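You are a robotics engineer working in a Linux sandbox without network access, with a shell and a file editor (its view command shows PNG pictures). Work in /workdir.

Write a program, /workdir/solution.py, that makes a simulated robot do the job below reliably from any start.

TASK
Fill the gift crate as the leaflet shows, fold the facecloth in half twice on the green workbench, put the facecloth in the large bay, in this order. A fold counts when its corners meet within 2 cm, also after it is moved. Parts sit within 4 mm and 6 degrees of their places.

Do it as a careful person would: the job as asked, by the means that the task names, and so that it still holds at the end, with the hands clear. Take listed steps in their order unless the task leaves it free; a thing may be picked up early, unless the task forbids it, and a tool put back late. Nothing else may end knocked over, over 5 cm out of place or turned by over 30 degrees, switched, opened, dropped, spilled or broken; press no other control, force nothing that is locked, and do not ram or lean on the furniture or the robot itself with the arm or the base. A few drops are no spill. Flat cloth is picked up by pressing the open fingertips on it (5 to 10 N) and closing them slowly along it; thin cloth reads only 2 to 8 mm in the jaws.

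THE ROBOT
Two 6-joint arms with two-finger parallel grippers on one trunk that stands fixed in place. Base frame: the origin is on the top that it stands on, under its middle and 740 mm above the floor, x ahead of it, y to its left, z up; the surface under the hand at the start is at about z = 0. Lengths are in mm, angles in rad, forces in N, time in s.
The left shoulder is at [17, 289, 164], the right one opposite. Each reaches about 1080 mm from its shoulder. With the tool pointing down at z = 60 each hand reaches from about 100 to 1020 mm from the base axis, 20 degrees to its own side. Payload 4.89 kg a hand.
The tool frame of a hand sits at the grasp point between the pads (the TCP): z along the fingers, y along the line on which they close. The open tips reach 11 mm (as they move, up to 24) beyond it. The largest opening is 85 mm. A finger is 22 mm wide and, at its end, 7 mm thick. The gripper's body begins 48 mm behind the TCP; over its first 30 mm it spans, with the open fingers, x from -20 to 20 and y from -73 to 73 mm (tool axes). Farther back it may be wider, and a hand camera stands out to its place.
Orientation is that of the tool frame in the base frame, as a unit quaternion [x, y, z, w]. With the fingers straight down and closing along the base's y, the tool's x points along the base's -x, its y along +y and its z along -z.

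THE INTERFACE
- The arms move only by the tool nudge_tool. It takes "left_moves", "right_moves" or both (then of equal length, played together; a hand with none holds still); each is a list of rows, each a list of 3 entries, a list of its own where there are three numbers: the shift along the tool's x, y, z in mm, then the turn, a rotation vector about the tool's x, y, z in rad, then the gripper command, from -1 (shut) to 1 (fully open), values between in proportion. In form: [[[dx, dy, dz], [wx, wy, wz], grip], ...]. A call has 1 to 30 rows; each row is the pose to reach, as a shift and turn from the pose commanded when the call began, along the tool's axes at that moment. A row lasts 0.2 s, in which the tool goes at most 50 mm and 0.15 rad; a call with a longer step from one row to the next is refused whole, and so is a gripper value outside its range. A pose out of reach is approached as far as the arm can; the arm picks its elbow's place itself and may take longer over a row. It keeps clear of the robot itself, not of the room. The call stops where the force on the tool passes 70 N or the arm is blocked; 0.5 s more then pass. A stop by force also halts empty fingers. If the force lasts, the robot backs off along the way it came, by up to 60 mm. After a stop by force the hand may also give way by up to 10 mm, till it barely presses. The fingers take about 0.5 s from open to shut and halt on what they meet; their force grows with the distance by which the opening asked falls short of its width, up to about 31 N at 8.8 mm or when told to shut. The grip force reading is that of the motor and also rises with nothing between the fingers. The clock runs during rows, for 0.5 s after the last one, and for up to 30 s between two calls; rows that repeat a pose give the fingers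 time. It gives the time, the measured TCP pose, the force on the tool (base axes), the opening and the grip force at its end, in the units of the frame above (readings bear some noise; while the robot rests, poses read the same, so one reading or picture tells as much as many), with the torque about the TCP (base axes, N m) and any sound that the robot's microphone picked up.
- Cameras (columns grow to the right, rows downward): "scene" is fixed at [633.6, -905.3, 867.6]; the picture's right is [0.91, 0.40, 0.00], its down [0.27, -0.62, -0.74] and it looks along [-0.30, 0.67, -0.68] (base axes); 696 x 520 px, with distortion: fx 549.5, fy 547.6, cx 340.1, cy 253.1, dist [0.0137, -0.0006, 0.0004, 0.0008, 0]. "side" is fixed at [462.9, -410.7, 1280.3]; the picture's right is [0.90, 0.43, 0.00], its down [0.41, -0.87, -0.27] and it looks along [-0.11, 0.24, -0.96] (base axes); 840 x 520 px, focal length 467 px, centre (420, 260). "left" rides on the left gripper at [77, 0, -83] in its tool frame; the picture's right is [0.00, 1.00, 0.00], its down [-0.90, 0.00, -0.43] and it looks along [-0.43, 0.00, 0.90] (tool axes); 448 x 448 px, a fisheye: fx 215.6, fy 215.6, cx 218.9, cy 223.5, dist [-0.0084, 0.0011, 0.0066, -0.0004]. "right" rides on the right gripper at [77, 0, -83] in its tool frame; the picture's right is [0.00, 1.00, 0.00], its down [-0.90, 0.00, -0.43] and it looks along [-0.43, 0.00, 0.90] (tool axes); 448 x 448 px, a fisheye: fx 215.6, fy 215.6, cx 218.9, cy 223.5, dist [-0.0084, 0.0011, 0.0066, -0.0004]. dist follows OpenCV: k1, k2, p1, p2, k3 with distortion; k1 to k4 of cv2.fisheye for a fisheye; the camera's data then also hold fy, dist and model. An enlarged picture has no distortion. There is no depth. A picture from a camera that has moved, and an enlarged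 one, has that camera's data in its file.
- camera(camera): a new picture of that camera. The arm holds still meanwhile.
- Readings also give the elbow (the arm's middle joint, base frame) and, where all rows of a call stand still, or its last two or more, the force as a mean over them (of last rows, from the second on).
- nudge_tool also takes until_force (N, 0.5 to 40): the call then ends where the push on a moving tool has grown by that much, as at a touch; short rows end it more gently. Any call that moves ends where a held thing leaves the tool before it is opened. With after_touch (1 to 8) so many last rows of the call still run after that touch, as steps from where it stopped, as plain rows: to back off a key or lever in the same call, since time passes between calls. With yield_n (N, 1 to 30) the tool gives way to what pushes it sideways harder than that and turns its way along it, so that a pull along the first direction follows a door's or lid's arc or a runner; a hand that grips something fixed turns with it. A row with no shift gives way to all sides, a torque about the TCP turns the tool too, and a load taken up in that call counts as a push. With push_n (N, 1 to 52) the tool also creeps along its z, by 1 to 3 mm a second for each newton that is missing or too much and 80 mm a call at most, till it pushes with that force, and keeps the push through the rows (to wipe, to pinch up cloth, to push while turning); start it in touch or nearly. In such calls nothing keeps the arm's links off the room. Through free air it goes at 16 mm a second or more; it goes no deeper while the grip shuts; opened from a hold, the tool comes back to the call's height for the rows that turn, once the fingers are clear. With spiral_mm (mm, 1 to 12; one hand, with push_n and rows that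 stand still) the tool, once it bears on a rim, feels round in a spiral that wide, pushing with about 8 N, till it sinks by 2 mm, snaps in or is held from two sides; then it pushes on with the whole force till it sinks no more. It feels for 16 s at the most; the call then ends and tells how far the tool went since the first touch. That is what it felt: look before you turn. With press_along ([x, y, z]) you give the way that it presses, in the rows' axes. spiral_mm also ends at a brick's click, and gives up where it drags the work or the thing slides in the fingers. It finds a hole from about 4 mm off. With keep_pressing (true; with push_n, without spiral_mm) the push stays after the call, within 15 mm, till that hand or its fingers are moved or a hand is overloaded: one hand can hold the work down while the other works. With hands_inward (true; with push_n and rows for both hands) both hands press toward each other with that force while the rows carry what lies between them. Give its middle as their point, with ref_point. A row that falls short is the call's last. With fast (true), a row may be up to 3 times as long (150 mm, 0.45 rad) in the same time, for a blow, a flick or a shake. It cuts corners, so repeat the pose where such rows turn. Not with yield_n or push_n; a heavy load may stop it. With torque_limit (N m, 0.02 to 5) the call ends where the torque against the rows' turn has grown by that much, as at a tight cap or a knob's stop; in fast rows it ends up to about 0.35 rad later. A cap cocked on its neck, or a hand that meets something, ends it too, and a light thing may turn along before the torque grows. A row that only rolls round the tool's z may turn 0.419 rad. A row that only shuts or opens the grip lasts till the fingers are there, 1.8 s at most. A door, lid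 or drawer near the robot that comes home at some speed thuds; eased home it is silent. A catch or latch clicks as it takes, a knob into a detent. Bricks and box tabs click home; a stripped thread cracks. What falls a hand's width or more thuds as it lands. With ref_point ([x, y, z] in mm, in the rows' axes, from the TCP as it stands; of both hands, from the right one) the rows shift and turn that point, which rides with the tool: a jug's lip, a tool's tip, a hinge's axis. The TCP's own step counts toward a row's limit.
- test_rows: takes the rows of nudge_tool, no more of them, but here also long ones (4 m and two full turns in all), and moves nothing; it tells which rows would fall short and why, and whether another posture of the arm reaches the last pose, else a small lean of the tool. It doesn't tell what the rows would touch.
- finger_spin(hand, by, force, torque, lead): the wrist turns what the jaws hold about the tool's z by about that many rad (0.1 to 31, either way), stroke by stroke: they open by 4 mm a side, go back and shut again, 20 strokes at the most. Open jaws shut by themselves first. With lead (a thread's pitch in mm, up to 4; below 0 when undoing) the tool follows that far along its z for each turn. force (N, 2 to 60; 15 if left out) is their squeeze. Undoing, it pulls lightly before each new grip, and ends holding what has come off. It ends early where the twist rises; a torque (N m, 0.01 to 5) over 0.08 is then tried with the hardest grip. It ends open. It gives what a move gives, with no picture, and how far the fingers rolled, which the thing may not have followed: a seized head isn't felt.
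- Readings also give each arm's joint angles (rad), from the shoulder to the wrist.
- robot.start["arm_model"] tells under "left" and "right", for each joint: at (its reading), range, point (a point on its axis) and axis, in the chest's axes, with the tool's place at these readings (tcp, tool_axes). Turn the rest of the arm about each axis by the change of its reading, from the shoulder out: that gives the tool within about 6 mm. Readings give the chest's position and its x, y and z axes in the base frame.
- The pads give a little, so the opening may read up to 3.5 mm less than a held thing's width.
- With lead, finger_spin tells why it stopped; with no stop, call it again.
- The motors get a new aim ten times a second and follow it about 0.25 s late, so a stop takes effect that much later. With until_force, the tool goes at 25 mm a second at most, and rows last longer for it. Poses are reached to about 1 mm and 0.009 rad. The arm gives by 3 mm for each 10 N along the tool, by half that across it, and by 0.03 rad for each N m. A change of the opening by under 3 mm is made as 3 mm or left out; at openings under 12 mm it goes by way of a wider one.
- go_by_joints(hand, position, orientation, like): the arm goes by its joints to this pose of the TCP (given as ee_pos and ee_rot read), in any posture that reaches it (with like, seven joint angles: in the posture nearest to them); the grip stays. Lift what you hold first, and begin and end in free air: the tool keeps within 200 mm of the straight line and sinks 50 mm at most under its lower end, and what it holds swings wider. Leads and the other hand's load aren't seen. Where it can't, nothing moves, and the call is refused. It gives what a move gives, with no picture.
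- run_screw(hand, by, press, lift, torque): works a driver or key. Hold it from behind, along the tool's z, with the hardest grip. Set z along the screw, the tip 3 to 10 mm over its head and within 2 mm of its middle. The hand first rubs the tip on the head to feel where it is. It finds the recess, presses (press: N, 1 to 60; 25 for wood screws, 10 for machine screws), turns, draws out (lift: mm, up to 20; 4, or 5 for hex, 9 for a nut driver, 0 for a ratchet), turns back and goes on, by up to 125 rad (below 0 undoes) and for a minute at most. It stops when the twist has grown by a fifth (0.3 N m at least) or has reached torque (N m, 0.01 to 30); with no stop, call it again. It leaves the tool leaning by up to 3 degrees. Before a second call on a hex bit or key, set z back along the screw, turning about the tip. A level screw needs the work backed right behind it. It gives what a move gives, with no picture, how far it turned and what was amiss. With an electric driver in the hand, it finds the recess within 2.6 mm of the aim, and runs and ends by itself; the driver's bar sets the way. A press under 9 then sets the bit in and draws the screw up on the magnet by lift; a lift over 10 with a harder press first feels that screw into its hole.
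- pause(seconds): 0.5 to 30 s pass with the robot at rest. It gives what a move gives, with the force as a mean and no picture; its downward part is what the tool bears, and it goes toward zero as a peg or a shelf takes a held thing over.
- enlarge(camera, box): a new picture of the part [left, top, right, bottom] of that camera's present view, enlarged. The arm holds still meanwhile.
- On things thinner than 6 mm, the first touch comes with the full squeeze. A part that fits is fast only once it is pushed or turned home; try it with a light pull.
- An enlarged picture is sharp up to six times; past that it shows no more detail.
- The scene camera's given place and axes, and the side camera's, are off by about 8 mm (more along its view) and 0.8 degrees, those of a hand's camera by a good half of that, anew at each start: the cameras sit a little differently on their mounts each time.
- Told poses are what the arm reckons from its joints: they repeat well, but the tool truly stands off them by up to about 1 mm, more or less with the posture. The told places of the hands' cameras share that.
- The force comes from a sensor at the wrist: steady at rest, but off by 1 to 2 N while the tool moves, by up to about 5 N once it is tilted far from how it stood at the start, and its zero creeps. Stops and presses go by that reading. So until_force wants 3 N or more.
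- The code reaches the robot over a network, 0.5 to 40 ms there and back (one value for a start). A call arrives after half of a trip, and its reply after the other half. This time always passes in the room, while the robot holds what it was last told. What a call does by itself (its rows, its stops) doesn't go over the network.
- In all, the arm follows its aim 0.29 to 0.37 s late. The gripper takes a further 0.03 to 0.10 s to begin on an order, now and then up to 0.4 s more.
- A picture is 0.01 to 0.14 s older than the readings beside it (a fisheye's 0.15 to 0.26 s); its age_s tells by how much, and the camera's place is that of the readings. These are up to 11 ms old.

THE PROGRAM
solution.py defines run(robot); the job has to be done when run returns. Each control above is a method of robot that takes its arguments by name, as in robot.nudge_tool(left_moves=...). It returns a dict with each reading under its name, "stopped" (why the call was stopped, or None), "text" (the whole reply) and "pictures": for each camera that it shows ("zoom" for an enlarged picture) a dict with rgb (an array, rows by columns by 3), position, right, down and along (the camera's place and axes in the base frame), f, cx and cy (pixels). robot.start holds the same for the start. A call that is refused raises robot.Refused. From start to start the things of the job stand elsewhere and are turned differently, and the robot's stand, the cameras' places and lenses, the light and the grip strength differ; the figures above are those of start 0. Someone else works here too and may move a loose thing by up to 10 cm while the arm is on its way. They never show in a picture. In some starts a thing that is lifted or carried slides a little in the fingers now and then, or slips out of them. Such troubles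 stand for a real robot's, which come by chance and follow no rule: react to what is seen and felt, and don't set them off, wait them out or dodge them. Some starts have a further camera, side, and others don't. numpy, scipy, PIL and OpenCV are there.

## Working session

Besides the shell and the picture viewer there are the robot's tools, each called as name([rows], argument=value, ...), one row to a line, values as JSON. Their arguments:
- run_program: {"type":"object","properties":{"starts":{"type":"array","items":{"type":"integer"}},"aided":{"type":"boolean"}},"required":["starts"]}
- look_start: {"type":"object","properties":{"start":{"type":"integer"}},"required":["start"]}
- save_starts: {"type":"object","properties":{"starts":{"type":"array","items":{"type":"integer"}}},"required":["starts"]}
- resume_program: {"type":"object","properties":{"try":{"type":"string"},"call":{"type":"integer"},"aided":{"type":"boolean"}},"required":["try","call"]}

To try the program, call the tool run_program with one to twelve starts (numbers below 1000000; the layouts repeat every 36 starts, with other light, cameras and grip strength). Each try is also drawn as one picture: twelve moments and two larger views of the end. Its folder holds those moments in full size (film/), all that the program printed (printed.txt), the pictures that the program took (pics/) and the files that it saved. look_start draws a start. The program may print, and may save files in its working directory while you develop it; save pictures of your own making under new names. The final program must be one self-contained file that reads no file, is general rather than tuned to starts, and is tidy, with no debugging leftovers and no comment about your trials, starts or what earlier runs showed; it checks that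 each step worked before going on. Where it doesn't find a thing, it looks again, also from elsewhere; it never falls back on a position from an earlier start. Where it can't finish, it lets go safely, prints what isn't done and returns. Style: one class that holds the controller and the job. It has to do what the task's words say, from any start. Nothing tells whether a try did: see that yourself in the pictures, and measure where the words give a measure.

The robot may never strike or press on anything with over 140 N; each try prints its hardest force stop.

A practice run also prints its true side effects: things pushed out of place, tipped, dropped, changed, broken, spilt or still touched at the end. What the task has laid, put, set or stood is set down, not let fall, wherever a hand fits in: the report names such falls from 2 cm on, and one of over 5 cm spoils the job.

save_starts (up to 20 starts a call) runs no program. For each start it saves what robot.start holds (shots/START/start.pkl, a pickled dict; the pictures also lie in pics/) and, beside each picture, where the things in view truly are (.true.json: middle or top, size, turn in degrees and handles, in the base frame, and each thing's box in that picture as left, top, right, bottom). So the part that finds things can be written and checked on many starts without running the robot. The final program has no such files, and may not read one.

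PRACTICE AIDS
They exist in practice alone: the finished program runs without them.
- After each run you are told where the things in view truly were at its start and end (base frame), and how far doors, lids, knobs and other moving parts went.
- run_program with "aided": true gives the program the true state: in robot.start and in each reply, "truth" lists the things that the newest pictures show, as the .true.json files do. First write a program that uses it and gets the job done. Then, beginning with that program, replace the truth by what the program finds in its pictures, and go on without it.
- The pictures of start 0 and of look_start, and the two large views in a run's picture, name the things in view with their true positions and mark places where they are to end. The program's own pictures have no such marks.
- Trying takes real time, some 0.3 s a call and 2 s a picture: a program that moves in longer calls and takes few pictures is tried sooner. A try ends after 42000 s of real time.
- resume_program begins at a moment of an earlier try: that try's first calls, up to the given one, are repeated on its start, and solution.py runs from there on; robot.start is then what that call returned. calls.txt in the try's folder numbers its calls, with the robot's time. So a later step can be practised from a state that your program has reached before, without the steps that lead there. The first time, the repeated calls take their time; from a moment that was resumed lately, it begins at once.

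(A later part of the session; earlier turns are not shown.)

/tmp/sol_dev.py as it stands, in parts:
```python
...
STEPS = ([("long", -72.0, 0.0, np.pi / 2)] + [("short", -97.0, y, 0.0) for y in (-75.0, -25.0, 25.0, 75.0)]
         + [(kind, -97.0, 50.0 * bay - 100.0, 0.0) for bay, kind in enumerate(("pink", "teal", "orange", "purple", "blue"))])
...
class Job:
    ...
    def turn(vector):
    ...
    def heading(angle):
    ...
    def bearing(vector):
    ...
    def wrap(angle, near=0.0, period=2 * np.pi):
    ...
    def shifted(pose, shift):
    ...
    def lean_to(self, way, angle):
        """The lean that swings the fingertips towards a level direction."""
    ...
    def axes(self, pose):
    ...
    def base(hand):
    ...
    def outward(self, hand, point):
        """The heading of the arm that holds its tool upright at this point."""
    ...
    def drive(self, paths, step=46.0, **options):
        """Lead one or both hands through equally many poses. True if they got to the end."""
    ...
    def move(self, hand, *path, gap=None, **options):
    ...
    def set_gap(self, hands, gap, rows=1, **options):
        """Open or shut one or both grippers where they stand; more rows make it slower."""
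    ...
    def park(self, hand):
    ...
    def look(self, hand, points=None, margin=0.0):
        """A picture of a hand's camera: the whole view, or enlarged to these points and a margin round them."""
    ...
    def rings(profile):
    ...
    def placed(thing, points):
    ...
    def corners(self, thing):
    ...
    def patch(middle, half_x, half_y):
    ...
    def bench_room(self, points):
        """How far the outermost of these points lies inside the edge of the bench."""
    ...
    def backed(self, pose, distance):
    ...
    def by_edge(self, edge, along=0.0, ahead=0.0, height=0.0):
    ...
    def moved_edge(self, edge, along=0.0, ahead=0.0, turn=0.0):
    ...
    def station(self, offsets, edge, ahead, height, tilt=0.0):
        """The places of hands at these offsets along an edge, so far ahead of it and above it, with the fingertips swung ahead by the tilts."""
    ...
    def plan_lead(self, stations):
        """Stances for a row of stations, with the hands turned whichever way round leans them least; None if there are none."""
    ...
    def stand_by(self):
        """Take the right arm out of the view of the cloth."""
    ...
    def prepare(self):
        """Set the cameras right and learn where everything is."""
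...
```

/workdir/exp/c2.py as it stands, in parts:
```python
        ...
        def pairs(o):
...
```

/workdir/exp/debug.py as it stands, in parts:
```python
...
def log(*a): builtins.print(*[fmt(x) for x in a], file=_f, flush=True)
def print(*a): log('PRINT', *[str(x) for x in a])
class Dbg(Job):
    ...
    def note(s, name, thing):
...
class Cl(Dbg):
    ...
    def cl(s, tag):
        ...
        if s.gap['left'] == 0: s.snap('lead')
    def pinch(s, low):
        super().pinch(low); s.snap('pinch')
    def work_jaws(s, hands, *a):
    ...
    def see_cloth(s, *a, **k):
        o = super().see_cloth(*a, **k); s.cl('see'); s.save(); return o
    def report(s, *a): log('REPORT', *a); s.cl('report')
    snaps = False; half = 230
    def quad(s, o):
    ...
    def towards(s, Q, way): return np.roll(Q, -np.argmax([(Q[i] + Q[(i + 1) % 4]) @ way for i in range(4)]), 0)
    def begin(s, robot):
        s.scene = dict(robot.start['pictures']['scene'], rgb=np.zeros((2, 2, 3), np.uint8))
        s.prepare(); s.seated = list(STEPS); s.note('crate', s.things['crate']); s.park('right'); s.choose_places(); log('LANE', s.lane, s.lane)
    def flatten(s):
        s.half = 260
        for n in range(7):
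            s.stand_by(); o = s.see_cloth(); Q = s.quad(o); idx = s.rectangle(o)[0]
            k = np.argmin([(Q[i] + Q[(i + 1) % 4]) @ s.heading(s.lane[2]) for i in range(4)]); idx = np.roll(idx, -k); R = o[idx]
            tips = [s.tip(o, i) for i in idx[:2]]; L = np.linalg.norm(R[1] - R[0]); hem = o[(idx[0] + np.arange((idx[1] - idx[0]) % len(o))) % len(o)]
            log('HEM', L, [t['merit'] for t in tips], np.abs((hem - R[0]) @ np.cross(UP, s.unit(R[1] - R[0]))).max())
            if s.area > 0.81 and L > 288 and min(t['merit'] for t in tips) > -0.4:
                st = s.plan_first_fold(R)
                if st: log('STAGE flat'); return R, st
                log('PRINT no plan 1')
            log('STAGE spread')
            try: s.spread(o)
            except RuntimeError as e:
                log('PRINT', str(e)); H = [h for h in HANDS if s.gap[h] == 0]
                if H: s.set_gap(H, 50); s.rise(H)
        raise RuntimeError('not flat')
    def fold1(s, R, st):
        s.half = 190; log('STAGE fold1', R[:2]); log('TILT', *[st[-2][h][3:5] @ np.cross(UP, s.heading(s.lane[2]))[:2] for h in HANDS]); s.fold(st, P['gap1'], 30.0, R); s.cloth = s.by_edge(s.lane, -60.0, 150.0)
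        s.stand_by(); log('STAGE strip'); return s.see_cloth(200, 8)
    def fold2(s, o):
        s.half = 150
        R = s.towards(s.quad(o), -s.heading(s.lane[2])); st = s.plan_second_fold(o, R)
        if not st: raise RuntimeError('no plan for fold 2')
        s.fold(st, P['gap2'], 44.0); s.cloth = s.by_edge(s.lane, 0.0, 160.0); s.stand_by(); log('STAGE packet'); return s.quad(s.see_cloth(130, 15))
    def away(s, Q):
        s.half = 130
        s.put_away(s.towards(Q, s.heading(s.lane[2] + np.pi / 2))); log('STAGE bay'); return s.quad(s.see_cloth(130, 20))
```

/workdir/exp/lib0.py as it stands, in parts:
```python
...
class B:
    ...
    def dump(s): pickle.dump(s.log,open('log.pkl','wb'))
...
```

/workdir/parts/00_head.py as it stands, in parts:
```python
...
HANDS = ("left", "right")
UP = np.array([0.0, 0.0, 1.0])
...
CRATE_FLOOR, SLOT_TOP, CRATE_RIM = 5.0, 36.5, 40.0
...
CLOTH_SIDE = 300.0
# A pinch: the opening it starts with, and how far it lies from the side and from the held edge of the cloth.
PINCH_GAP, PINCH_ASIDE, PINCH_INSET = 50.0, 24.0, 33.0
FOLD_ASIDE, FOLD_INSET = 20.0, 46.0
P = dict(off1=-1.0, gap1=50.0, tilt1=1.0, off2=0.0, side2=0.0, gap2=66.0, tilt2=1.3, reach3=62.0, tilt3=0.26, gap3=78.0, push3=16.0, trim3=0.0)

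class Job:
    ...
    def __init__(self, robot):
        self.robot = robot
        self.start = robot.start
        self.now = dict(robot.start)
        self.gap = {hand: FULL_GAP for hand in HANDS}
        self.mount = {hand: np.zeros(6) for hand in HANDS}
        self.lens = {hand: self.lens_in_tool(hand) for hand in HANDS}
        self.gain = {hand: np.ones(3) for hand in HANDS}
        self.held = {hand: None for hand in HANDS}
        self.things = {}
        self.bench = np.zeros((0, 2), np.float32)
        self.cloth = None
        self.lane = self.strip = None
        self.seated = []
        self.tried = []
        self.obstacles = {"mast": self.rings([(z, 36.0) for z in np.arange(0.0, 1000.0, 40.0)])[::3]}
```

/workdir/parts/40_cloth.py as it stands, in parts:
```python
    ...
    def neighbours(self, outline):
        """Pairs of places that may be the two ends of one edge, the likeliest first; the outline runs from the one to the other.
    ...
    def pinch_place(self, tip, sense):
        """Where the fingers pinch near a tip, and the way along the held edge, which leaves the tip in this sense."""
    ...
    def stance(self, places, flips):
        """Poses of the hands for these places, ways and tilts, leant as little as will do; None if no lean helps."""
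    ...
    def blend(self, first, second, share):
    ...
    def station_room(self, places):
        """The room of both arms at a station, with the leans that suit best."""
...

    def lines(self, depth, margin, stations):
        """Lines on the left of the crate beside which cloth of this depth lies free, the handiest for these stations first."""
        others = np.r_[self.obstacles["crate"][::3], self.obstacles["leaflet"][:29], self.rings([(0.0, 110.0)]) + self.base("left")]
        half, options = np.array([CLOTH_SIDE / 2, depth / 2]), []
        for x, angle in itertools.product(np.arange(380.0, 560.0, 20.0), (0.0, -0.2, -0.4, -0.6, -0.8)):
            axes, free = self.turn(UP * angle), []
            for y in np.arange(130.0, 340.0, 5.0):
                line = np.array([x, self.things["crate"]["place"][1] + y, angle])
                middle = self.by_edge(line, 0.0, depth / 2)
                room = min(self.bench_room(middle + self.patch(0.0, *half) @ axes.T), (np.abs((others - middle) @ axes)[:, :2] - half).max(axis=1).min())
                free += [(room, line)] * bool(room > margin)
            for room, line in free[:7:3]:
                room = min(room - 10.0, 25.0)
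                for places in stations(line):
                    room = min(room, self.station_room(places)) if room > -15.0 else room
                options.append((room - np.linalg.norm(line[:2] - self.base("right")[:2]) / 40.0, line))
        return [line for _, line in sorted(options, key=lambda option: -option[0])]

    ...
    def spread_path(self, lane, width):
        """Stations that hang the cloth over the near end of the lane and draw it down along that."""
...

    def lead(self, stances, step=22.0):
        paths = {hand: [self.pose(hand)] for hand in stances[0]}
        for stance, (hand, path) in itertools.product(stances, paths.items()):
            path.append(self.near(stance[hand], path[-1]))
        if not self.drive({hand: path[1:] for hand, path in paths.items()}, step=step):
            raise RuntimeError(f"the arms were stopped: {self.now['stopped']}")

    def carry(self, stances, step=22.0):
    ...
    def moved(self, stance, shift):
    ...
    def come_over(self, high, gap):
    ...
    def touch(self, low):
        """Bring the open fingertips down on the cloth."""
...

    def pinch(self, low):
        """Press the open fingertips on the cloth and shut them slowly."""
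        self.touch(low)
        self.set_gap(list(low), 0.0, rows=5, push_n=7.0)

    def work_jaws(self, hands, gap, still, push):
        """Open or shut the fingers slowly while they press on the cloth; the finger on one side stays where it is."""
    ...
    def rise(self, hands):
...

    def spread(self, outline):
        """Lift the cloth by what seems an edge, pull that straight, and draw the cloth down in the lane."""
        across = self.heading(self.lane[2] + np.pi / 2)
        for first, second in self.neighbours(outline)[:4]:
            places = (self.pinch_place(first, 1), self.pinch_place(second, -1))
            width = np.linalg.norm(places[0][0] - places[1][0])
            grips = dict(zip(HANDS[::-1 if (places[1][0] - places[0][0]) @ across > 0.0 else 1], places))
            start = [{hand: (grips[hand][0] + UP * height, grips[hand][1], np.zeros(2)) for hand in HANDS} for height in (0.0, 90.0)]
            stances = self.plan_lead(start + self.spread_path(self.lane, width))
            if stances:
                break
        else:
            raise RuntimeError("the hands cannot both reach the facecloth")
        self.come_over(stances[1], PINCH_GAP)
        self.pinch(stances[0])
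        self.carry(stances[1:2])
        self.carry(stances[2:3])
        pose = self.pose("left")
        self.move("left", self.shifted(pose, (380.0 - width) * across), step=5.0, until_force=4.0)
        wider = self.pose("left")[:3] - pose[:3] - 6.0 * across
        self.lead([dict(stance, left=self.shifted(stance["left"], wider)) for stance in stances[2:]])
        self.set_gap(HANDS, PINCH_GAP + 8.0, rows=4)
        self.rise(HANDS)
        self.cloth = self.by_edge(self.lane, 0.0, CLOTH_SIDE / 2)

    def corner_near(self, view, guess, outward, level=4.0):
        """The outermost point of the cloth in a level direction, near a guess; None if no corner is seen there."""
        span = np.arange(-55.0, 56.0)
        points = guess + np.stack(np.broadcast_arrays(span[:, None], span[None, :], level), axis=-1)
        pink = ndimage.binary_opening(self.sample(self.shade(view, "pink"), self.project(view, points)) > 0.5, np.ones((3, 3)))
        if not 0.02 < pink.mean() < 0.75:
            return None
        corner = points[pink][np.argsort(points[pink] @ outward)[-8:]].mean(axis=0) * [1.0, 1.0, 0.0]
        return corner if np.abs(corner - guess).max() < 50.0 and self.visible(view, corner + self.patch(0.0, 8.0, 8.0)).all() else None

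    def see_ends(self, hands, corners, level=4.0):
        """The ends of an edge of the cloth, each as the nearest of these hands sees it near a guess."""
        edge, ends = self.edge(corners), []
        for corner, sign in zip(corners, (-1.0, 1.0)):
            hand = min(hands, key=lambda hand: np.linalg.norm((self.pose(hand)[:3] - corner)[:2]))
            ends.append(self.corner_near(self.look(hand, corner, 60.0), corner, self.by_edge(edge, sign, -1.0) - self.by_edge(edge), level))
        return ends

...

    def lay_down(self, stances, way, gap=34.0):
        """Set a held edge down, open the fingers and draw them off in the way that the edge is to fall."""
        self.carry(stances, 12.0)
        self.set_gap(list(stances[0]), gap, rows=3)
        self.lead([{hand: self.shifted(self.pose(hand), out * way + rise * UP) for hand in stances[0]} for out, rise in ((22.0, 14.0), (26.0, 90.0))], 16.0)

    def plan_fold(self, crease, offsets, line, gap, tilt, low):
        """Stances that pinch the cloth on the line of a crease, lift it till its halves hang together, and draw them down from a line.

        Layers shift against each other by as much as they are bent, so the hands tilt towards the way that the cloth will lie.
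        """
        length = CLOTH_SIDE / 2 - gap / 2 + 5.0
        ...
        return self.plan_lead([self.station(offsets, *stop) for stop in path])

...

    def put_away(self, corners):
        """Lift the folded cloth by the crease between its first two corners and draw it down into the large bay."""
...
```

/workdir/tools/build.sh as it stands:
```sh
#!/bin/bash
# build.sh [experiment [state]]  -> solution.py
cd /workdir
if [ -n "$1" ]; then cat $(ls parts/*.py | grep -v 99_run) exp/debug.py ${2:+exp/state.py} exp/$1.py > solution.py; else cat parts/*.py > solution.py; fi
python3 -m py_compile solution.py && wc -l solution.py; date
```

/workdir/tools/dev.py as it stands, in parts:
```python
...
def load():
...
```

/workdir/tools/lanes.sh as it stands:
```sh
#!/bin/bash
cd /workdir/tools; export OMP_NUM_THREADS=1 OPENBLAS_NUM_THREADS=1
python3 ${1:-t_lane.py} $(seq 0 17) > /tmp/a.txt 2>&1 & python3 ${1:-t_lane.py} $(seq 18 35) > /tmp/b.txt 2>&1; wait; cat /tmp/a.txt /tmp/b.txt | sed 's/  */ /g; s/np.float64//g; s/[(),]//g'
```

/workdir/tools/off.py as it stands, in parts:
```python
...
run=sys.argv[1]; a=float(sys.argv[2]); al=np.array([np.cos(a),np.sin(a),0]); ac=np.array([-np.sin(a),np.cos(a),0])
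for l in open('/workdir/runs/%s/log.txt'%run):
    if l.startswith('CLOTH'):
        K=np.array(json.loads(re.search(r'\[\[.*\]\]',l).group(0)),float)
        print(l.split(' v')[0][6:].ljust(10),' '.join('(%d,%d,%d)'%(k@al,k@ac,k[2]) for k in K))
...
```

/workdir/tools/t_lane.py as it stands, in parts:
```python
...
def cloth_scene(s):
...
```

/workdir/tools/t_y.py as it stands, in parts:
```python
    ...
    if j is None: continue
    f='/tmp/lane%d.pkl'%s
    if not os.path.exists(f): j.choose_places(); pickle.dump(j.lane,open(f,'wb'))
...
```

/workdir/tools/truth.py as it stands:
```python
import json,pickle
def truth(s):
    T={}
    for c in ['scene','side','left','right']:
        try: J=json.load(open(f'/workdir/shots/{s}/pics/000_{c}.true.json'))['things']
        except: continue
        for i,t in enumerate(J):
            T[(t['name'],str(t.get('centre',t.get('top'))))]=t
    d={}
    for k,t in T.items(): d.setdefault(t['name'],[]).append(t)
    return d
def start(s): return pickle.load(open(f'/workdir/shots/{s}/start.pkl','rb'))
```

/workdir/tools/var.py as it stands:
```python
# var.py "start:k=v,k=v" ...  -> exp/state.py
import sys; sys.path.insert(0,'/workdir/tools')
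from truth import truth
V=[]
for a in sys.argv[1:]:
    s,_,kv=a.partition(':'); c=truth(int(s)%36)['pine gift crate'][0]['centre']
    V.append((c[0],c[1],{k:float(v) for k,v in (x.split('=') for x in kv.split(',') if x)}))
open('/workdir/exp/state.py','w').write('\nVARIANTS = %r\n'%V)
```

```bash
cd /workdir; cat > tools/t_y2.py <<'E'
from t_lane import *
import pickle,os
for s in map(int,sys.argv[1:]):
    if s not in (0,1,4,9,10,15,17,18,23,24,28,30,33): continue
    j=cloth_scene(s)
    if j is None: continue
    j.lane=pickle.load(open('/tmp/lane%d.pkl'%s,'rb')); c=j.things['crate']['place']; L=123
    print(s,c[:2].round(),j.lane.round(1),end=' | ')
    others=np.r_[j.obstacles['crate'][::3], j.obstacles['leaflet'][:29], j.rings([(0.0,110.0)])+j.base('left')]
    for th in (0,-0.4,-0.8,np.pi,np.pi+.4,np.pi+.8):   # direction of drawing, from the lane's
        r=[]
        for a in (-50,0,50):
            for b in range(150,260,10):
                mid=j.by_edge(j.lane,a,b); axes=j.turn(S.UP*(j.lane[2]+th)); half=np.array([75,150.])
                room=min(j.bench_room(mid+j.patch(0.0,*half)@axes.T),(np.abs((others-mid)@axes)[:,:2]-half).max(axis=1).min())
                if room>14: break
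            else: r.append('-'); continue
            line=j.moved_edge(np.r_[mid[:2],j.lane[2]+th-np.pi/2],0,-75); o=-1 if abs(th)<1.6 else 1
            t=next((int(round(t*10)) for t in (1.0,.8,.6) if j.plan_lead([j.station({'left':126*o,'right':-126*o},line,x,h,-tt) for x,h,tt in ((-20,L+10,t),(.75*L,.52*L,t),(L,20,.7*t))])),0)
            crease=j.moved_edge(line,0,75,np.pi/2)
            p=bool(j.plan_lead([j.station({'left':-49,'right':49},crease,0,h) for h in (0,150)]))
            r.append('%d%s'%(t,'+' if p else 'x'))
        print('%.1f:'%th,*r,end=' | ')
    print(flush=True)
E
time tools/lanes.sh t_y2.py
```

```text
0 [515. -50.] [460. 120. 0.] | 0.0: 8+ 0+ 0+ | -0.4: 10+ 8+ 6+ | -0.8: 10+ 8+ 6+ | 3.1: 0+ 6+ 8+ | 3.5: 0+ 6+ 8+ | 3.9: 0+ 8+ 8+ | 
1 [558. 6.] [440. 246. -0.4] | 0.0: 8x 6x 0x | -0.4: 10x 10x 8x | -0.8: 10+ 10x 10x | 3.1: 0x 0x 6x | 3.5: 0+ 6+ 8+ | 3.9: 0+ 8+ 8+ | 
4 [554. 58.] [480. 263. -0.2] | 0.0: 10x 6x 6x | -0.4: 10x 10x 8x | -0.8: 10x 10x 8x | 3.1: 0x 0x 8x | 3.5: 6+ 8+ 8+ | 3.9: 6+ 8+ 0+ | 
9 [501. 2.] [440. 202. -0.2] | 0.0: 10x 8x 6x | -0.4: 10+ 10x 8x | -0.8: 10+ 10+ - | 3.1: 0+ 6+ 8+ | 3.5: 0+ 6+ 8+ | 3.9: 6+ 6+ 8+ | 
10 [568. -4.] [420. 246. -0.6] | 0.0: 8x 6x 0x | -0.4: 10x 8x 8x | -0.8: 10x 8x 8x | 3.1: 0x 0x 6x | 3.5: 0x 6+ 8+ | 3.9: 6+ 6+ 8+ | 
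15 [551. 16.] [500. 196. 0.] | 0.0: 10x 6x 0x | -0.4: 10+ 8x 6x | -0.8: 10+ 10x 8x | 3.1: 6+ 8+ 8+ | 3.5: 6+ 8+ 8+ | 3.9: 6+ 8+ 8+ | 
17 [ 562. -142.] [420. 98. -0.4] | 0.0: 10+ 10+ 10+ | -0.4: 10+ 10+ 10+ | -0.8: 10+ 10+ 10+ | 3.1: 6+ 8+ 10+ | 3.5: 0+ 6+ 8+ | 3.9: 6+ 8+ 8+ | 
18 [561. 7.] [500. 192. 0.] | 0.0: 10x 8x 6x | -0.4: 10+ 10+ 6x | -0.8: 10+ 10+ 8x | 3.1: 6+ 6+ 8+ | 3.5: 6+ 8+ 8+ | 3.9: 8+ 8+ 8+ | 
23 [490. 40.] [460. 235. -0.2] | 0.0: 8x 6x 0x | -0.4: 10x 8x - | -0.8: 10+ 10x - | 3.1: 0+ 6+ 8x | 3.5: 6+ 8+ 8+ | 3.9: 6+ 8+ - | 
24 [540. -10.] [480. 165. 0.] | 0.0: 10+ 10+ 8+ | -0.4: 10+ 10+ 8+ | -0.8: 10+ 10+ 8+ | 3.1: 6+ 8+ 6+ | 3.5: 6+ 8+ 8+ | 3.9: 6+ 8+ 8+ | 
28 [540. -10.] [440. 230. -0.4] | 0.0: 10x 8x 6x | -0.4: 10x 10x 10x | -0.8: 10+ 10+ 10x | 3.1: 0x 0x 6x | 3.5: 0+ 6+ 8+ | 3.9: 0+ 8+ 8+ | 
30 [ 490. -110.] [420. 100. -0.2] | 0.0: 10+ 8+ 6+ | -0.4: 10+ 10+ 8+ | -0.8: 10+ 10+ 10+ | 3.1: 0+ 6+ 8+ | 3.5: 0+ 6+ 8+ | 3.9: 8+ 8+ 8+ | 
33 [564. -85.] [420. 125. -0.2] | 0.0: 10+ 10+ 10+ | -0.4: 10+ 10+ 10+ | -0.8: 10+ 10+ 10+ | 3.1: 0+ 6+ 8+ | 3.5: 0+ 6+ 8+ | 3.9: 10+ 10+ 10+ | 
real	1m14.171s
user	2m14.404s
sys	0m0.139s
```

```bash
cd /workdir; python3 - <<'E'
p='/workdir/parts/40_cloth.py'; s=open(p).read()
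def between(a,b,new):
    global s
    i=s.index(a); k=s.index(b,i) if b else len(s); s=s[:i]+new+s[k:]
between('    def lines(self','    def lead(self','''    def bench_free(self, line, depth):
        """How much bare bench lies around cloth of this depth that is laid ahead of a line."""
        others = np.r_[self.obstacles["crate"][::3], self.obstacles["leaflet"][:29], self.rings([(0.0, 110.0)]) + self.base("left")]
        half, axes, middle = np.array([CLOTH_SIDE / 2, depth / 2]), self.turn(UP * line[2]), self.by_edge(line, 0.0, depth / 2)
        return min(self.bench_room(middle + self.patch(0.0, *half) @ axes.T), (np.abs((others - middle) @ axes)[:, :2] - half).max(axis=1).min())

    def lane_station(self, lane, width, along, height):
        """Both hands across a lane, the right one near its edge."""
        return self.station({"left": width, "right": -0.0}, self.moved_edge(lane, along, PINCH_ASIDE, np.pi / 2), 0.0, height)

    def choose_lane(self):
        """The line on the left of the crate beside which the cloth can lie flat with the most room for both arms."""
        options = []
        for x, angle in itertools.product(np.arange(380.0, 560.0, 20.0), (0.0, -0.2, -0.4, -0.6, -0.8)):
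            lanes = [np.array([x, self.things["crate"]["place"][1] + y, angle]) for y in np.arange(130.0, 340.0, 5.0)]
            for lane in [lane for lane in lanes if self.bench_free(lane, CLOTH_SIDE) > 15.0][:7:3]:
                room = min(self.bench_free(lane, CLOTH_SIDE) - 10.0, 25.0)
                for along, height in ((115.0, 0.0), (-115.0, 0.0), (175.0, 280.0), (-175.0, 280.0), (-115.0, 90.0)):
                    room = min(room, self.station_room(self.lane_station(lane, CLOTH_SIDE - 2 * PINCH_ASIDE, along, height))) if room > -15.0 else room
                options.append((room - np.linalg.norm(lane[:2] - self.base("right")[:2]) / 40.0, lane))
        if not options:
            raise RuntimeError("there is no room on the bench to fold the facecloth")
        return max(options, key=lambda option: option[0])[1]

''')
between('    def spread(self','    def corner_near','''    def spread_path(self, width, sense):
        """Stations that hang the cloth over one end of the lane, draw it down along that and set the held edge down outward."""
        length = CLOTH_SIDE - PINCH_INSET - PINCH_GAP / 2
        path = ((-25.0, length + 50.0), (-20.0, length + 8.0), (0.42 * length, 0.8 * length), (0.75 * length, 0.52 * length),
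                (length - 12.0, 55.0), (length + 2.0, 30.0), (length - 12.0, 15.0), (length + 13.0, 0.0))
        return [self.lane_station(self.lane, width, sense * (along - CLOTH_SIDE / 2 - 12.0), height) for along, height in path]

    def spread(self, outline):
        """Lift the cloth by what seems an edge, pull that straight, draw the cloth down in the lane and smooth the pinched pleats out."""
        across = self.heading(self.lane[2] + np.pi / 2)
        for first, second in self.neighbours(outline)[:4]:
            places = (self.pinch_place(first, 1), self.pinch_place(second, -1))
            width, sense = np.linalg.norm(places[0][0] - places[1][0]), 1 if (places[1][0] - places[0][0]) @ across > 0.0 else -1
            grips = dict(zip(HANDS[::-sense], places))
            start = [{hand: (grips[hand][0] + UP * height, grips[hand][1], np.zeros(2)) for hand in HANDS} for height in (0.0, 90.0)]
            stances = self.plan_lead(start + self.spread_path(width, sense))
            if stances:
                break
        else:
            raise RuntimeError("the hands cannot both reach the facecloth")
        self.come_over(stances[1], PINCH_GAP)
        self.pinch(stances[0], 7.0)
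        self.carry(stances[1:2])
        self.carry(stances[2:3])
        pose = self.pose("left")
        self.move("left", self.shifted(pose, (380.0 - width) * across), step=5.0, until_force=4.0)
        wider = self.pose("left")[:3] - pose[:3] - 6.0 * across
        stances = [dict(stance, left=self.shifted(stance["left"], wider)) for stance in stances[2:-1]]
        self.lead(stances[:-2])
        self.lead(stances[-2:], 10.0)
        forward = sense * self.heading(self.lane[2])
        self.work_jaws(HANDS, PINCH_GAP + 2.0, -forward, 7.0)
        self.drive({hand: [self.shifted(self.pose(hand), P["drag"] * forward)] for hand in HANDS}, step=7.0, push_n=4.0)
        self.rise(HANDS)
        self.cloth = self.by_edge(self.lane, 0.0, CLOTH_SIDE / 2)

''')
s=s.replace('''    def pinch(self, low):''','''    def pinch(self, low, push):''').replace("rows=5, push_n=7.0)","rows=5, push_n=push)")
between('    def see_ends','    def lay_down','''    def see_ends(self, hands, ends, level):
        """The ends of an edge of the cloth, as these hands see them near the places where they are expected."""
        edge, seen = self.edge(ends), []
        for hand, end, sign in zip(hands, ends, (-1.0, 1.0)):
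            found = self.corner_near(self.look(hand, end, 60.0), end, self.by_edge(edge, sign, -1.0) - self.by_edge(edge), level)
            seen.append(end if found is None else found)
        self.report("ends", ends, seen)
        if np.linalg.norm(np.subtract(seen, ends), axis=1).max() > 20.0:
            raise RuntimeError("the facecloth does not lie as it did")
        return np.array(seen)

    def scoop(self, low, high, ends, gap, push):
        """Take an edge by its faces: the inner fingertip holds the cloth down while the outer one turns the edge up against it."""
        forward = self.heading(self.edge(ends)[2] + np.pi / 2)
        low, high = [{hand: self.shifted(pose, -self.axes(pose)[:, 1] * np.copysign(gap / 2, self.axes(pose)[:, 1] @ forward))
                      for hand, pose in stance.items()} for stance in (low, high)]
        self.come_over(high, gap)
        self.see_ends([min(low, key=lambda hand: np.linalg.norm(low[hand][:3] - end)) for end in ends], ends, 15.0)
        self.touch(low)
        self.work_jaws(list(low), 0.0, forward, push)

''')
between('    def plan_fold(self','    def put_away','''    def plan_fold(self, corners, line, gap, tilts, low):
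        """Stances that pinch the cloth in the middle of two opposite edges, lift it till its halves hang together, and draw them down from a line.

        The left hand takes the edge between the first two corners. Layers shift against each other by as much as they are bent,
        so the hands tilt towards the way that the cloth will lie.
        """
        middles = (corners[0] + corners[1]) / 2, (corners[2] + corners[3]) / 2
        half, length = np.linalg.norm(middles[1] - middles[0]) / 2 - PINCH_ASIDE, CLOTH_SIDE / 2 - gap / 2 + 5.0
        side, tilts = np.sign(self.heading(line[2]) @ self.heading(self.lane[2] + 1.2)), -np.array(tilts)
        crease, offsets = self.edge(middles[::-int(side)]), {"left": side * half, "right": -side * half}
        path = [(crease, 0.0, 0.0), (crease, 0.0, 90.0), (crease, 0.0, length + 35.0), (self.blend(crease, line, 0.5), 0.0, length + 45.0, tilts / 2),
                (line, -15.0, length + 45.0, tilts), (line, -10.0, length + 12.0, tilts), (line, 0.42 * length, 0.8 * length, tilts),
                (line, 0.8 * length, 66.0, tilts), (line, length + 2.0, low, np.maximum(0.7 * tilts, -0.8))]
        return self.plan_lead([self.station(offsets, *stop) for stop in path])

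    def fold(self, corners, stances, gap, push, level):
        self.come_over(stances[1], gap)
        low = {}
        for hand, ends in zip(HANDS, (corners[:2], corners[2:])):
            low[hand] = self.shifted(stances[0][hand], np.mean(self.see_ends((hand, hand), ends, level) - ends, axis=0))
        self.pinch(low, push)
        self.carry([self.moved(low, UP * 90.0)], 16.0)
        self.carry(stances[2:3], 16.0)
        self.carry(stances[3:5], 16.0)
        self.carry(stances[5:7], 14.0)
        self.carry(stances[7:], 14.0)
        self.set_gap(HANDS, 22.0 + 2.5 * level, rows=3)
        self.lead([{hand: self.shifted(self.backed(self.pose(hand), back), UP * rise) for hand in HANDS} for back, rise in ((35.0, 0.0), (45.0, 70.0))], 16.0)

    def ahead_of(self, line, width, depth):
        """The corners of cloth that lies ahead of a line, from the edge on that line on."""
        return np.array([self.by_edge(line, along * width / 2, ahead * depth) for along, ahead in ((-1, 0), (1, 0), (1, 1), (-1, 1))])

    def plan_first_fold(self, corners):
        """Stances for the first fold, and the line of its hems; these come to lie where the left hand can take them for the second."""
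        for tilt, along, turn in itertools.product((0.8, 0.6, 0.4), (50.0, 10.0), (0.4, 0.8, 0.0)):
            lines = (self.moved_edge(self.moved_edge(self.lane, along, ahead, np.pi / 2 + turn), 0.0, -CLOTH_SIDE / 4) for ahead in range(150, 260, 10))
            line = next((line for line in lines if self.bench_free(line, CLOTH_SIDE / 2) > 14.0), None)
            stances = line is not None and self.plan_fold(corners, line, P["gap1"], (tilt, tilt), 20.0)
            if stances and self.plan_second_fold(self.ahead_of(line, CLOTH_SIDE, CLOTH_SIDE / 2)):
                return stances, line
        return None

    def plan_second_fold(self, corners):
        """Stances for the second fold, and the line of its ends. Only the tilt of the hand at the hems bears on the corners."""
        for tilts, along, turn in itertools.product(((P["tilt2"], P["aid2"]), (P["tilt2"], 0.0), (1.1, 0.0), (0.8, 0.0)), (-110.0, -60.0, -150.0), (0.0, 0.4)):
            line = self.moved_edge(self.lane, along, 110.0, turn - np.pi / 2)
            stances = self.plan_fold(corners, line, P["gap2"], tilts, 26.0)
            if stances:
                return stances, line
        return None

''')
between('    def put_away',None,'''    def plan_put_away(self, corners):
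        """Stances that lift the folded cloth by the crease between its first two corners and draw it down into the large bay."""
        crate, start, reach, tilt = self.things["crate"], self.edge(corners), P["reach3"], P["tilt3"]
        end = np.r_[self.placed(crate, [106.0, 0.0, 0.0])[:2], self.bearing(crate["axes"][:, 1])]
        hanging, half = CLOTH_SIDE / 2 - reach + CRATE_FLOOR, np.linalg.norm(corners[1] - corners[0]) / 2 - PINCH_ASIDE
        path = [(start, reach, 0.0, tilt), (start, reach, 90.0, tilt), (start, reach + 10.0, 70.0, tilt), (start, reach + 40.0, hanging + 80.0),
                (self.blend(start, end, 0.5), 110.0, hanging + 90.0), (end, 140.0, hanging + 90.0), (end, 145.0, hanging + 30.0, tilt), (end, 95.0, hanging - 14.0, tilt + P["trim3"]),
                (end, reach + 14.0, 62.0, tilt + P["trim3"]), (end, reach, CRATE_FLOOR + 23.0, tilt)]
        for offsets in ({"left": half, "right": -half}, {"left": 0.0}):
            stances = self.plan_lead([self.station(offsets, *stop) for stop in path])
            if stances:
                return stances
        raise RuntimeError("the hands cannot take the facecloth to the crate")

    def put_away(self, corners):
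        crate, stances = self.things["crate"], self.plan_put_away(corners)
        self.scoop(*stances[:2], corners[:2], P["gap3"], P["push3"])
        self.carry(stances[2:3], 16.0)
        self.carry(stances[3:6], 16.0)
        self.carry(stances[6:7], 12.0)
        self.carry(stances[7:9], 12.0)
        self.lay_down(stances[9:], crate["axes"][:, 0] * 0.5, 44.0)
        self.cloth = self.placed(crate, [27.0, 0.0, 0.0])
''')
open(p,'w').write(s)
p='/workdir/parts/00_head.py'; s=open(p).read()
s=s.replace("PINCH_GAP, PINCH_ASIDE, PINCH_INSET = 50.0, 24.0, 33.0\nFOLD_ASIDE, FOLD_INSET = 20.0, 46.0\n","PINCH_GAP, PINCH_ASIDE, PINCH_INSET = 50.0, 24.0, 46.0\n")
i=s.index('P = dict('); k=s.index('\n',i)
s=s[:i]+'P = dict(drag=25.0, gap1=64.0, push1=7.0, gap2=64.0, push2=14.0, tilt2=1.3, aid2=0.5, reach3=62.0, tilt3=0.26, gap3=78.0, push3=16.0, trim3=0.0)'+s[k:]
s=s.replace("self.lane = self.strip = None","self.lane = None")
open(p,'w').write(s)
E
cat > tools/t_lane2.py <<'E'
from t_lane import *
import pickle,os
def tl(j,st,line,k): return [round(float(-st[k][h][3:5]@j.lean_to(j.heading(line[2]+np.pi/2),1)),1) for h in st[k]]
for s in map(int,sys.argv[1:]):
    j=cloth_scene(s)
    if j is None: continue
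    t0=time.time(); j.lane=j.choose_lane(); pickle.dump(j.lane,open('/tmp/lane%d.pkl'%s,'wb')); out=[]
    for sense in (1,-1):
        out.append(int(bool(j.plan_lead([j.lane_station(j.lane,252,sense*104,h) for h in (0,90)]+j.spread_path(252,sense)))))
    F=np.roll(j.ahead_of(j.lane,300,300),-2,0); t1=time.time(); r=j.plan_first_fold(F); t2=time.time()
    if r:
        out+=['f1',tl(j,*r,-2),round(j.wrap(r[1][2]-j.lane[2]-np.pi/2),1)]; r2=j.plan_second_fold(j.ahead_of(r[1],300,150))
        out+=['f2',tl(j,*r2,-2),round(j.wrap(r2[1][2]-j.lane[2]+np.pi/2),1)]
        try: st=j.plan_put_away(np.roll(j.ahead_of(r2[1],146,146),-2,0)); out+=['away',len(st[0])]
        except RuntimeError: out+=['NO away']
    print(s,j.lane.round(1),*out,'%.0f %.0f'%(t1-t0,t2-t1),flush=True)
E
tools/build.sh >/dev/null; time tools/lanes.sh t_lane2.py
```

```text
0 [440. 160. -0.2] 1 1 f1 [0.7 0.8] 0.4 f2 [1.2 0.5] 0.0 away 2 4 2
1 [440. 246. -0.4] 1 1 f1 [0.8 0.8] 0.8 f2 [1.3 0.5] 0.0 away 1 5 2
2 [420. 184. -0.4] 1 1 f1 [0.7 0.8] 0.4 f2 [1.2 0.5] 0.0 away 1 4 2
3 [400. 161. -0.6] 1 1 f1 [0.8 0.8] 0.4 f2 [1.2 0.5] 0.0 away 1 5 2
4 [460. 283. -0.4] 1 1 f1 [0.8 0.8] 0.8 f2 [1.2 0.5] 0.0 away 2 5 5
8 [420. 174. -0.2] 1 1 f1 [0.7 0.8] 0.4 f2 [1.3 0.5] 0.0 away 2 6 2
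9 [440. 217. -0.2] 1 1 f1 [0.8 0.8] 0.8 f2 [1.3 0.5] 0.0 away 2 4 2
10 [420. 261. -0.6] 1 1 f1 [0.8 0.8] 0.4 f2 [1.3 0.5] 0.0 away 2 4 1
11 [400. 122. -0.2] 1 1 f1 [0.7 0.8] 0.4 f2 [1.2 0.5] 0.0 away 2 4 2
12 [420. 173. -0.2] 1 1 f1 [0.7 0.8] 0.4 f2 [1.3 0.5] 0.0 away 2 4 2
14 [420. 169. -0.2] 1 1 f1 [0.7 0.8] 0.4 f2 [1.3 0.5] 0.0 away 2 4 2
15 [460. 226. -0.2] 1 1 f1 [0.7 0.8] 0.4 f2 [1.2 0.5] 0.0 away 2 6 1
16 [460. 183. -0.2] 1 1 f1 [0.8 0.8] 0.4 f2 [1.2 0.5] 0.0 away 2 6 1
17 [420. 98. -0.4] 1 1 f1 [0.8 0.8] 0.4 f2 [1.3 0.5] 0.0 away 2 6 2
18 [500. 192. 0.] 1 1 f1 [0.8 0.8] 0.4 f2 [1.3 0.5] 0.0 away 2 6 2
19 [460. 218. -0.2] 1 1 f1 [0.8 0.8] 0.4 f2 [1.2 0.5] 0.0 away 2 6 1
22 [460. 135. 0.] 1 1 f1 [0.8 0.8] 0.4 f2 [1.3 0.5] 0.0 away 2 6 2
23 [440. 235. -0.2] 1 1 f1 [0.8 0.8] 0.8 f2 [1.3 0.5] 0.0 away 2 4 2
24 [480. 165. 0.] 1 1 f1 [0.8 0.8] 0.4 f2 [1.3 0.5] 0.0 away 2 6 2
25 [420. 166. -0.2] 1 1 f1 [0.7 0.8] 0.4 f2 [1.2 0.5] 0.0 away 2 4 2
26 [400. 170. -0.6] 1 1 f1 [0.8 0.8] 0.4 f2 [1.2 0.5] 0.0 away 2 5 2
28 [440. 230. -0.4] 1 1 f1 [0.8 0.8] 0.4 f2 [1.2 0.5] 0.0 away 2 5 2
29 [420. 117. -0.2] 1 1 f1 [0.7 0.8] 0.4 f2 [1.2 0.5] 0.0 away 2 6 2
30 [420. 100. -0.2] 1 1 f1 [0.8 0.8] 0.4 f2 [1.2 0.5] 0.0 away 2 4 2
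31 [420. 251. -0.4] 1 1 f1 [0.7 0.8] 0.8 f2 [1.3 0.5] 0.0 away 2 5 2
33 [420. 125. -0.2] 1 1 f1 [0.7 0.7] 0.4 f2 [1.2 0.5] 0.0 away 2 6 2
34 [460. 189. -0.2] 1 1 f1 [0.8 0.8] 0.4 f2 [1.2 0.5] 0.0 away 2 6 1
35 [440. 206. -0.2] 1 1 f1 [0.7 0.8] 0.4 f2 [1.2 0.5] 0.0 away 2 6 1
real	2m25.775s
user	4m41.733s
sys	0m0.318s
```

```bash
cd /workdir; python3 - <<'E'
p='/workdir/exp/debug.py'; s=open(p).read()
i=s.index('    def begin(s, robot):')
s=s[:i]+'''    def begin(s, robot):
        s.scene = dict(robot.start['pictures']['scene'], rgb=np.zeros((2, 2, 3), np.uint8))
        s.prepare(); s.seated = list(STEPS); s.note('crate', s.things['crate']); s.park('right'); s.lane = s.choose_lane(); log('LANE', s.lane, s.lane)
    def flatten(s):
        s.half = 260; good = 0
        for n in range(7):
            s.stand_by(); o = s.see_cloth(); Q = s.towards(s.quad(o), s.heading(s.lane[2] + np.pi / 2))
            good += s.area > 0.84
            if s.area > 0.94 or good > 2:
                r = s.plan_first_fold(Q)
                if r: log('STAGE flat'); return Q, r
                log('PRINT no plan 1')
            log('STAGE spread'); s.snaps = s.area > 0.6
            try: s.spread(o)
            except RuntimeError as e:
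                log('PRINT', str(e)); H = [h for h in HANDS if s.gap[h] == 0]
                if H: s.set_gap(H, 50); s.rise(H)
        raise RuntimeError('not flat')
    def fold1(s, Q, r):
        st, line = r; s.half = 190; log('STAGE fold1'); log('LINE', line[2]); s.fold(Q, st, P['gap1'], P['push1'], 4.0); s.cloth = s.by_edge(line, 0.0, 75.0); s.line = line
        s.stand_by(); log('STAGE strip'); return s.quad(s.see_cloth(200, 8))
    def fold2(s, Q):
        s.half = 130; Q = s.towards(Q, -s.heading(s.line[2] + np.pi / 2)); r = s.plan_second_fold(Q)
        if not r: raise RuntimeError('no plan for fold 2')
        st, s.line = r; log('STAGE fold2'); log('LINE', s.line[2]); s.fold(Q, st, P['gap2'], P['push2'], 8.0); s.cloth = s.by_edge(s.line, 0.0, 75.0)
        s.stand_by(); log('STAGE packet'); return s.quad(s.see_cloth(130, 15))
    def away(s, Q):
        s.half = 130; log('STAGE away')
        s.put_away(s.towards(Q, s.heading(s.line[2] + np.pi / 2))); s.stand_by(); log('STAGE bay'); log('LINE', s.bearing(-s.things['crate']['axes'][:, 1])); return s.quad(s.see_cloth(130, 20))
'''
s=s.replace("def pinch(s, low):\n        super().pinch(low)","def pinch(s, low, push):\n        super().pinch(low, push)")
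s=s.replace("    def report(s, *a): log('REPORT', *a); s.cl('report')","    def report(s, *a): log('REPORT', *a); s.cl('report')")
open(p,'w').write(s)
E
cat > exp/c11.py <<'E'

def run(robot):
    s = Cl(robot)
    try:
        s.begin(robot); key = tuple(s.things['crate']['place'][:2]); P.update(min(VARIANTS, key=lambda v: np.hypot(v[0] - key[0], v[1] - key[1]))[2]); log('PARAM', str(min(VARIANTS, key=lambda v: np.hypot(v[0] - key[0], v[1] - key[1]))[2]))
        Q, r = s.flatten(); s.snaps = True
        s.away(s.fold2(s.fold1(Q, r)))
    except Exception: log(traceback.format_exc())
    log('END', s.calls, s.now['time_s'])
E
cat > tools/sum.py <<'E'
# sum.py runprefix [v] : terse cloth summary; offsets (along toward tail, across toward left/hem) of B, C, D from A
import sys,re,json,glob,itertools,numpy as np
V=len(sys.argv)>2
for run in sorted(glob.glob('/workdir/runs/%s*'%sys.argv[1]),key=lambda r:int(r.split('start')[1].split('_')[0])):
    out=[run.split('start')[1]+':']; stage=None; a=0; L=open(run+'/log.txt').read().split('\n'); pairs=order=None; hang=[]
    for i,l in enumerate(L):
        if l.startswith('LINE'): a=float(l.split()[1])
        if l.startswith('PARAM'): out.append(re.sub(r"[{}' ]|\.0\b",'',l[6:]))
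        if l.startswith('STAGE'): stage=l.split()[1]
        if l.startswith('RECT') and stage in (None,'spread','flat'): out.append(l.split()[-1])
        if l.startswith('PRINT') or 'Error' in l and not l.startswith(' ') or 'MOVED' in l or l.startswith('SOUND'): out.append('!'+l[:70])
        if l.startswith('END'): out.append('t'+l.split()[2])
        if not l.startswith('CLOTH'): continue
        K=np.array(json.loads(re.search(r'\[\[.*\]\]',l).group(0)),float); al=np.array([np.sin(a),-np.cos(a),0]); ac=-np.array([np.cos(a),np.sin(a),0])
        if l.startswith('CLOTH snap') and stage in ('fold2','away'): hang.append((stage,l.split()[2],K))
        if l.startswith('CLOTH see') and stage in ('strip','packet','bay'):
            r=L[i+1] if L[i+1].startswith('RECT') else ''; sides=re.findall(r'\[[^\[\]]*\]',r)[-1:] ; sides=' '.join('%d'%x for x in json.loads(sides[0])) if sides else ''
            if stage=='strip':
                k=max(range(4),key=lambda k:K[k,2]+K[(k+1)%4,2]-1000*(np.linalg.norm(K[k]-K[(k+1)%4])<200)); pairs=[(k,(k-1)%4),((k+1)%4,(k+2)%4)]; pairs.sort(key=lambda p:K[p[0]]@ac)
                out.append('\n   T-B '+' '.join('(%d,%d)'%((K[t]-K[b])@al,(K[t]-K[b])@ac) for t,b in pairs)+' [%s]'%sides)
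            else:
                if stage=='packet':
                    if pairs is None: o=np.argsort(K[:,2]); order=list(o)
                    else: lo,hi=sorted(pairs,key=lambda p:K[p[0],2]+K[p[1],2]); order=[lo[0],lo[1],hi[1],hi[0]]
                if order is None: order=list(np.argsort(K[:,2]))
                if stage=='packet':
                    top=[h[2] for h in hang if h[0]=='fold2' and h[2][:,2].min()>8]
                    out+=['| hang '+','.join('%d'%(H[order[0],2]-H[k,2]) for k in order[1:]) for H in top]
                D=K[order]-K[order[0]]
                out.append('| %s %s MAX %d [%s]'%(stage,' '.join('(%d,%d)'%(d@al,d@ac) for d in D[1:]),max(np.hypot(*(p-q)[:2]) for p,q in itertools.combinations(K,2)),sides))
                if V: out+=['\n      %s %s z%s'%(t,' '.join('(%d,%d)'%(d@al,d@ac) for d in (H[order]-H[order[0]])[1:]),H[order,2].astype(int)) for st,t,H in hang]+['\n   ']
                hang=[]
    print(*out)
E
python3 tools/var.py 0:push2=7 4:push2=14 8:push2=22 9:push2=14 10:push2=22,gap2=78 11:push2=14,gap2=78 12:push2=7,gap2=78 14:push2=22 15:push2=14 17:push2=14,gap2=78 22:push2=22,gap2=78 29:push2=7; tools/build.sh c11 state
```

```text
1994 solution.py
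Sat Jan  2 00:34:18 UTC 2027
```

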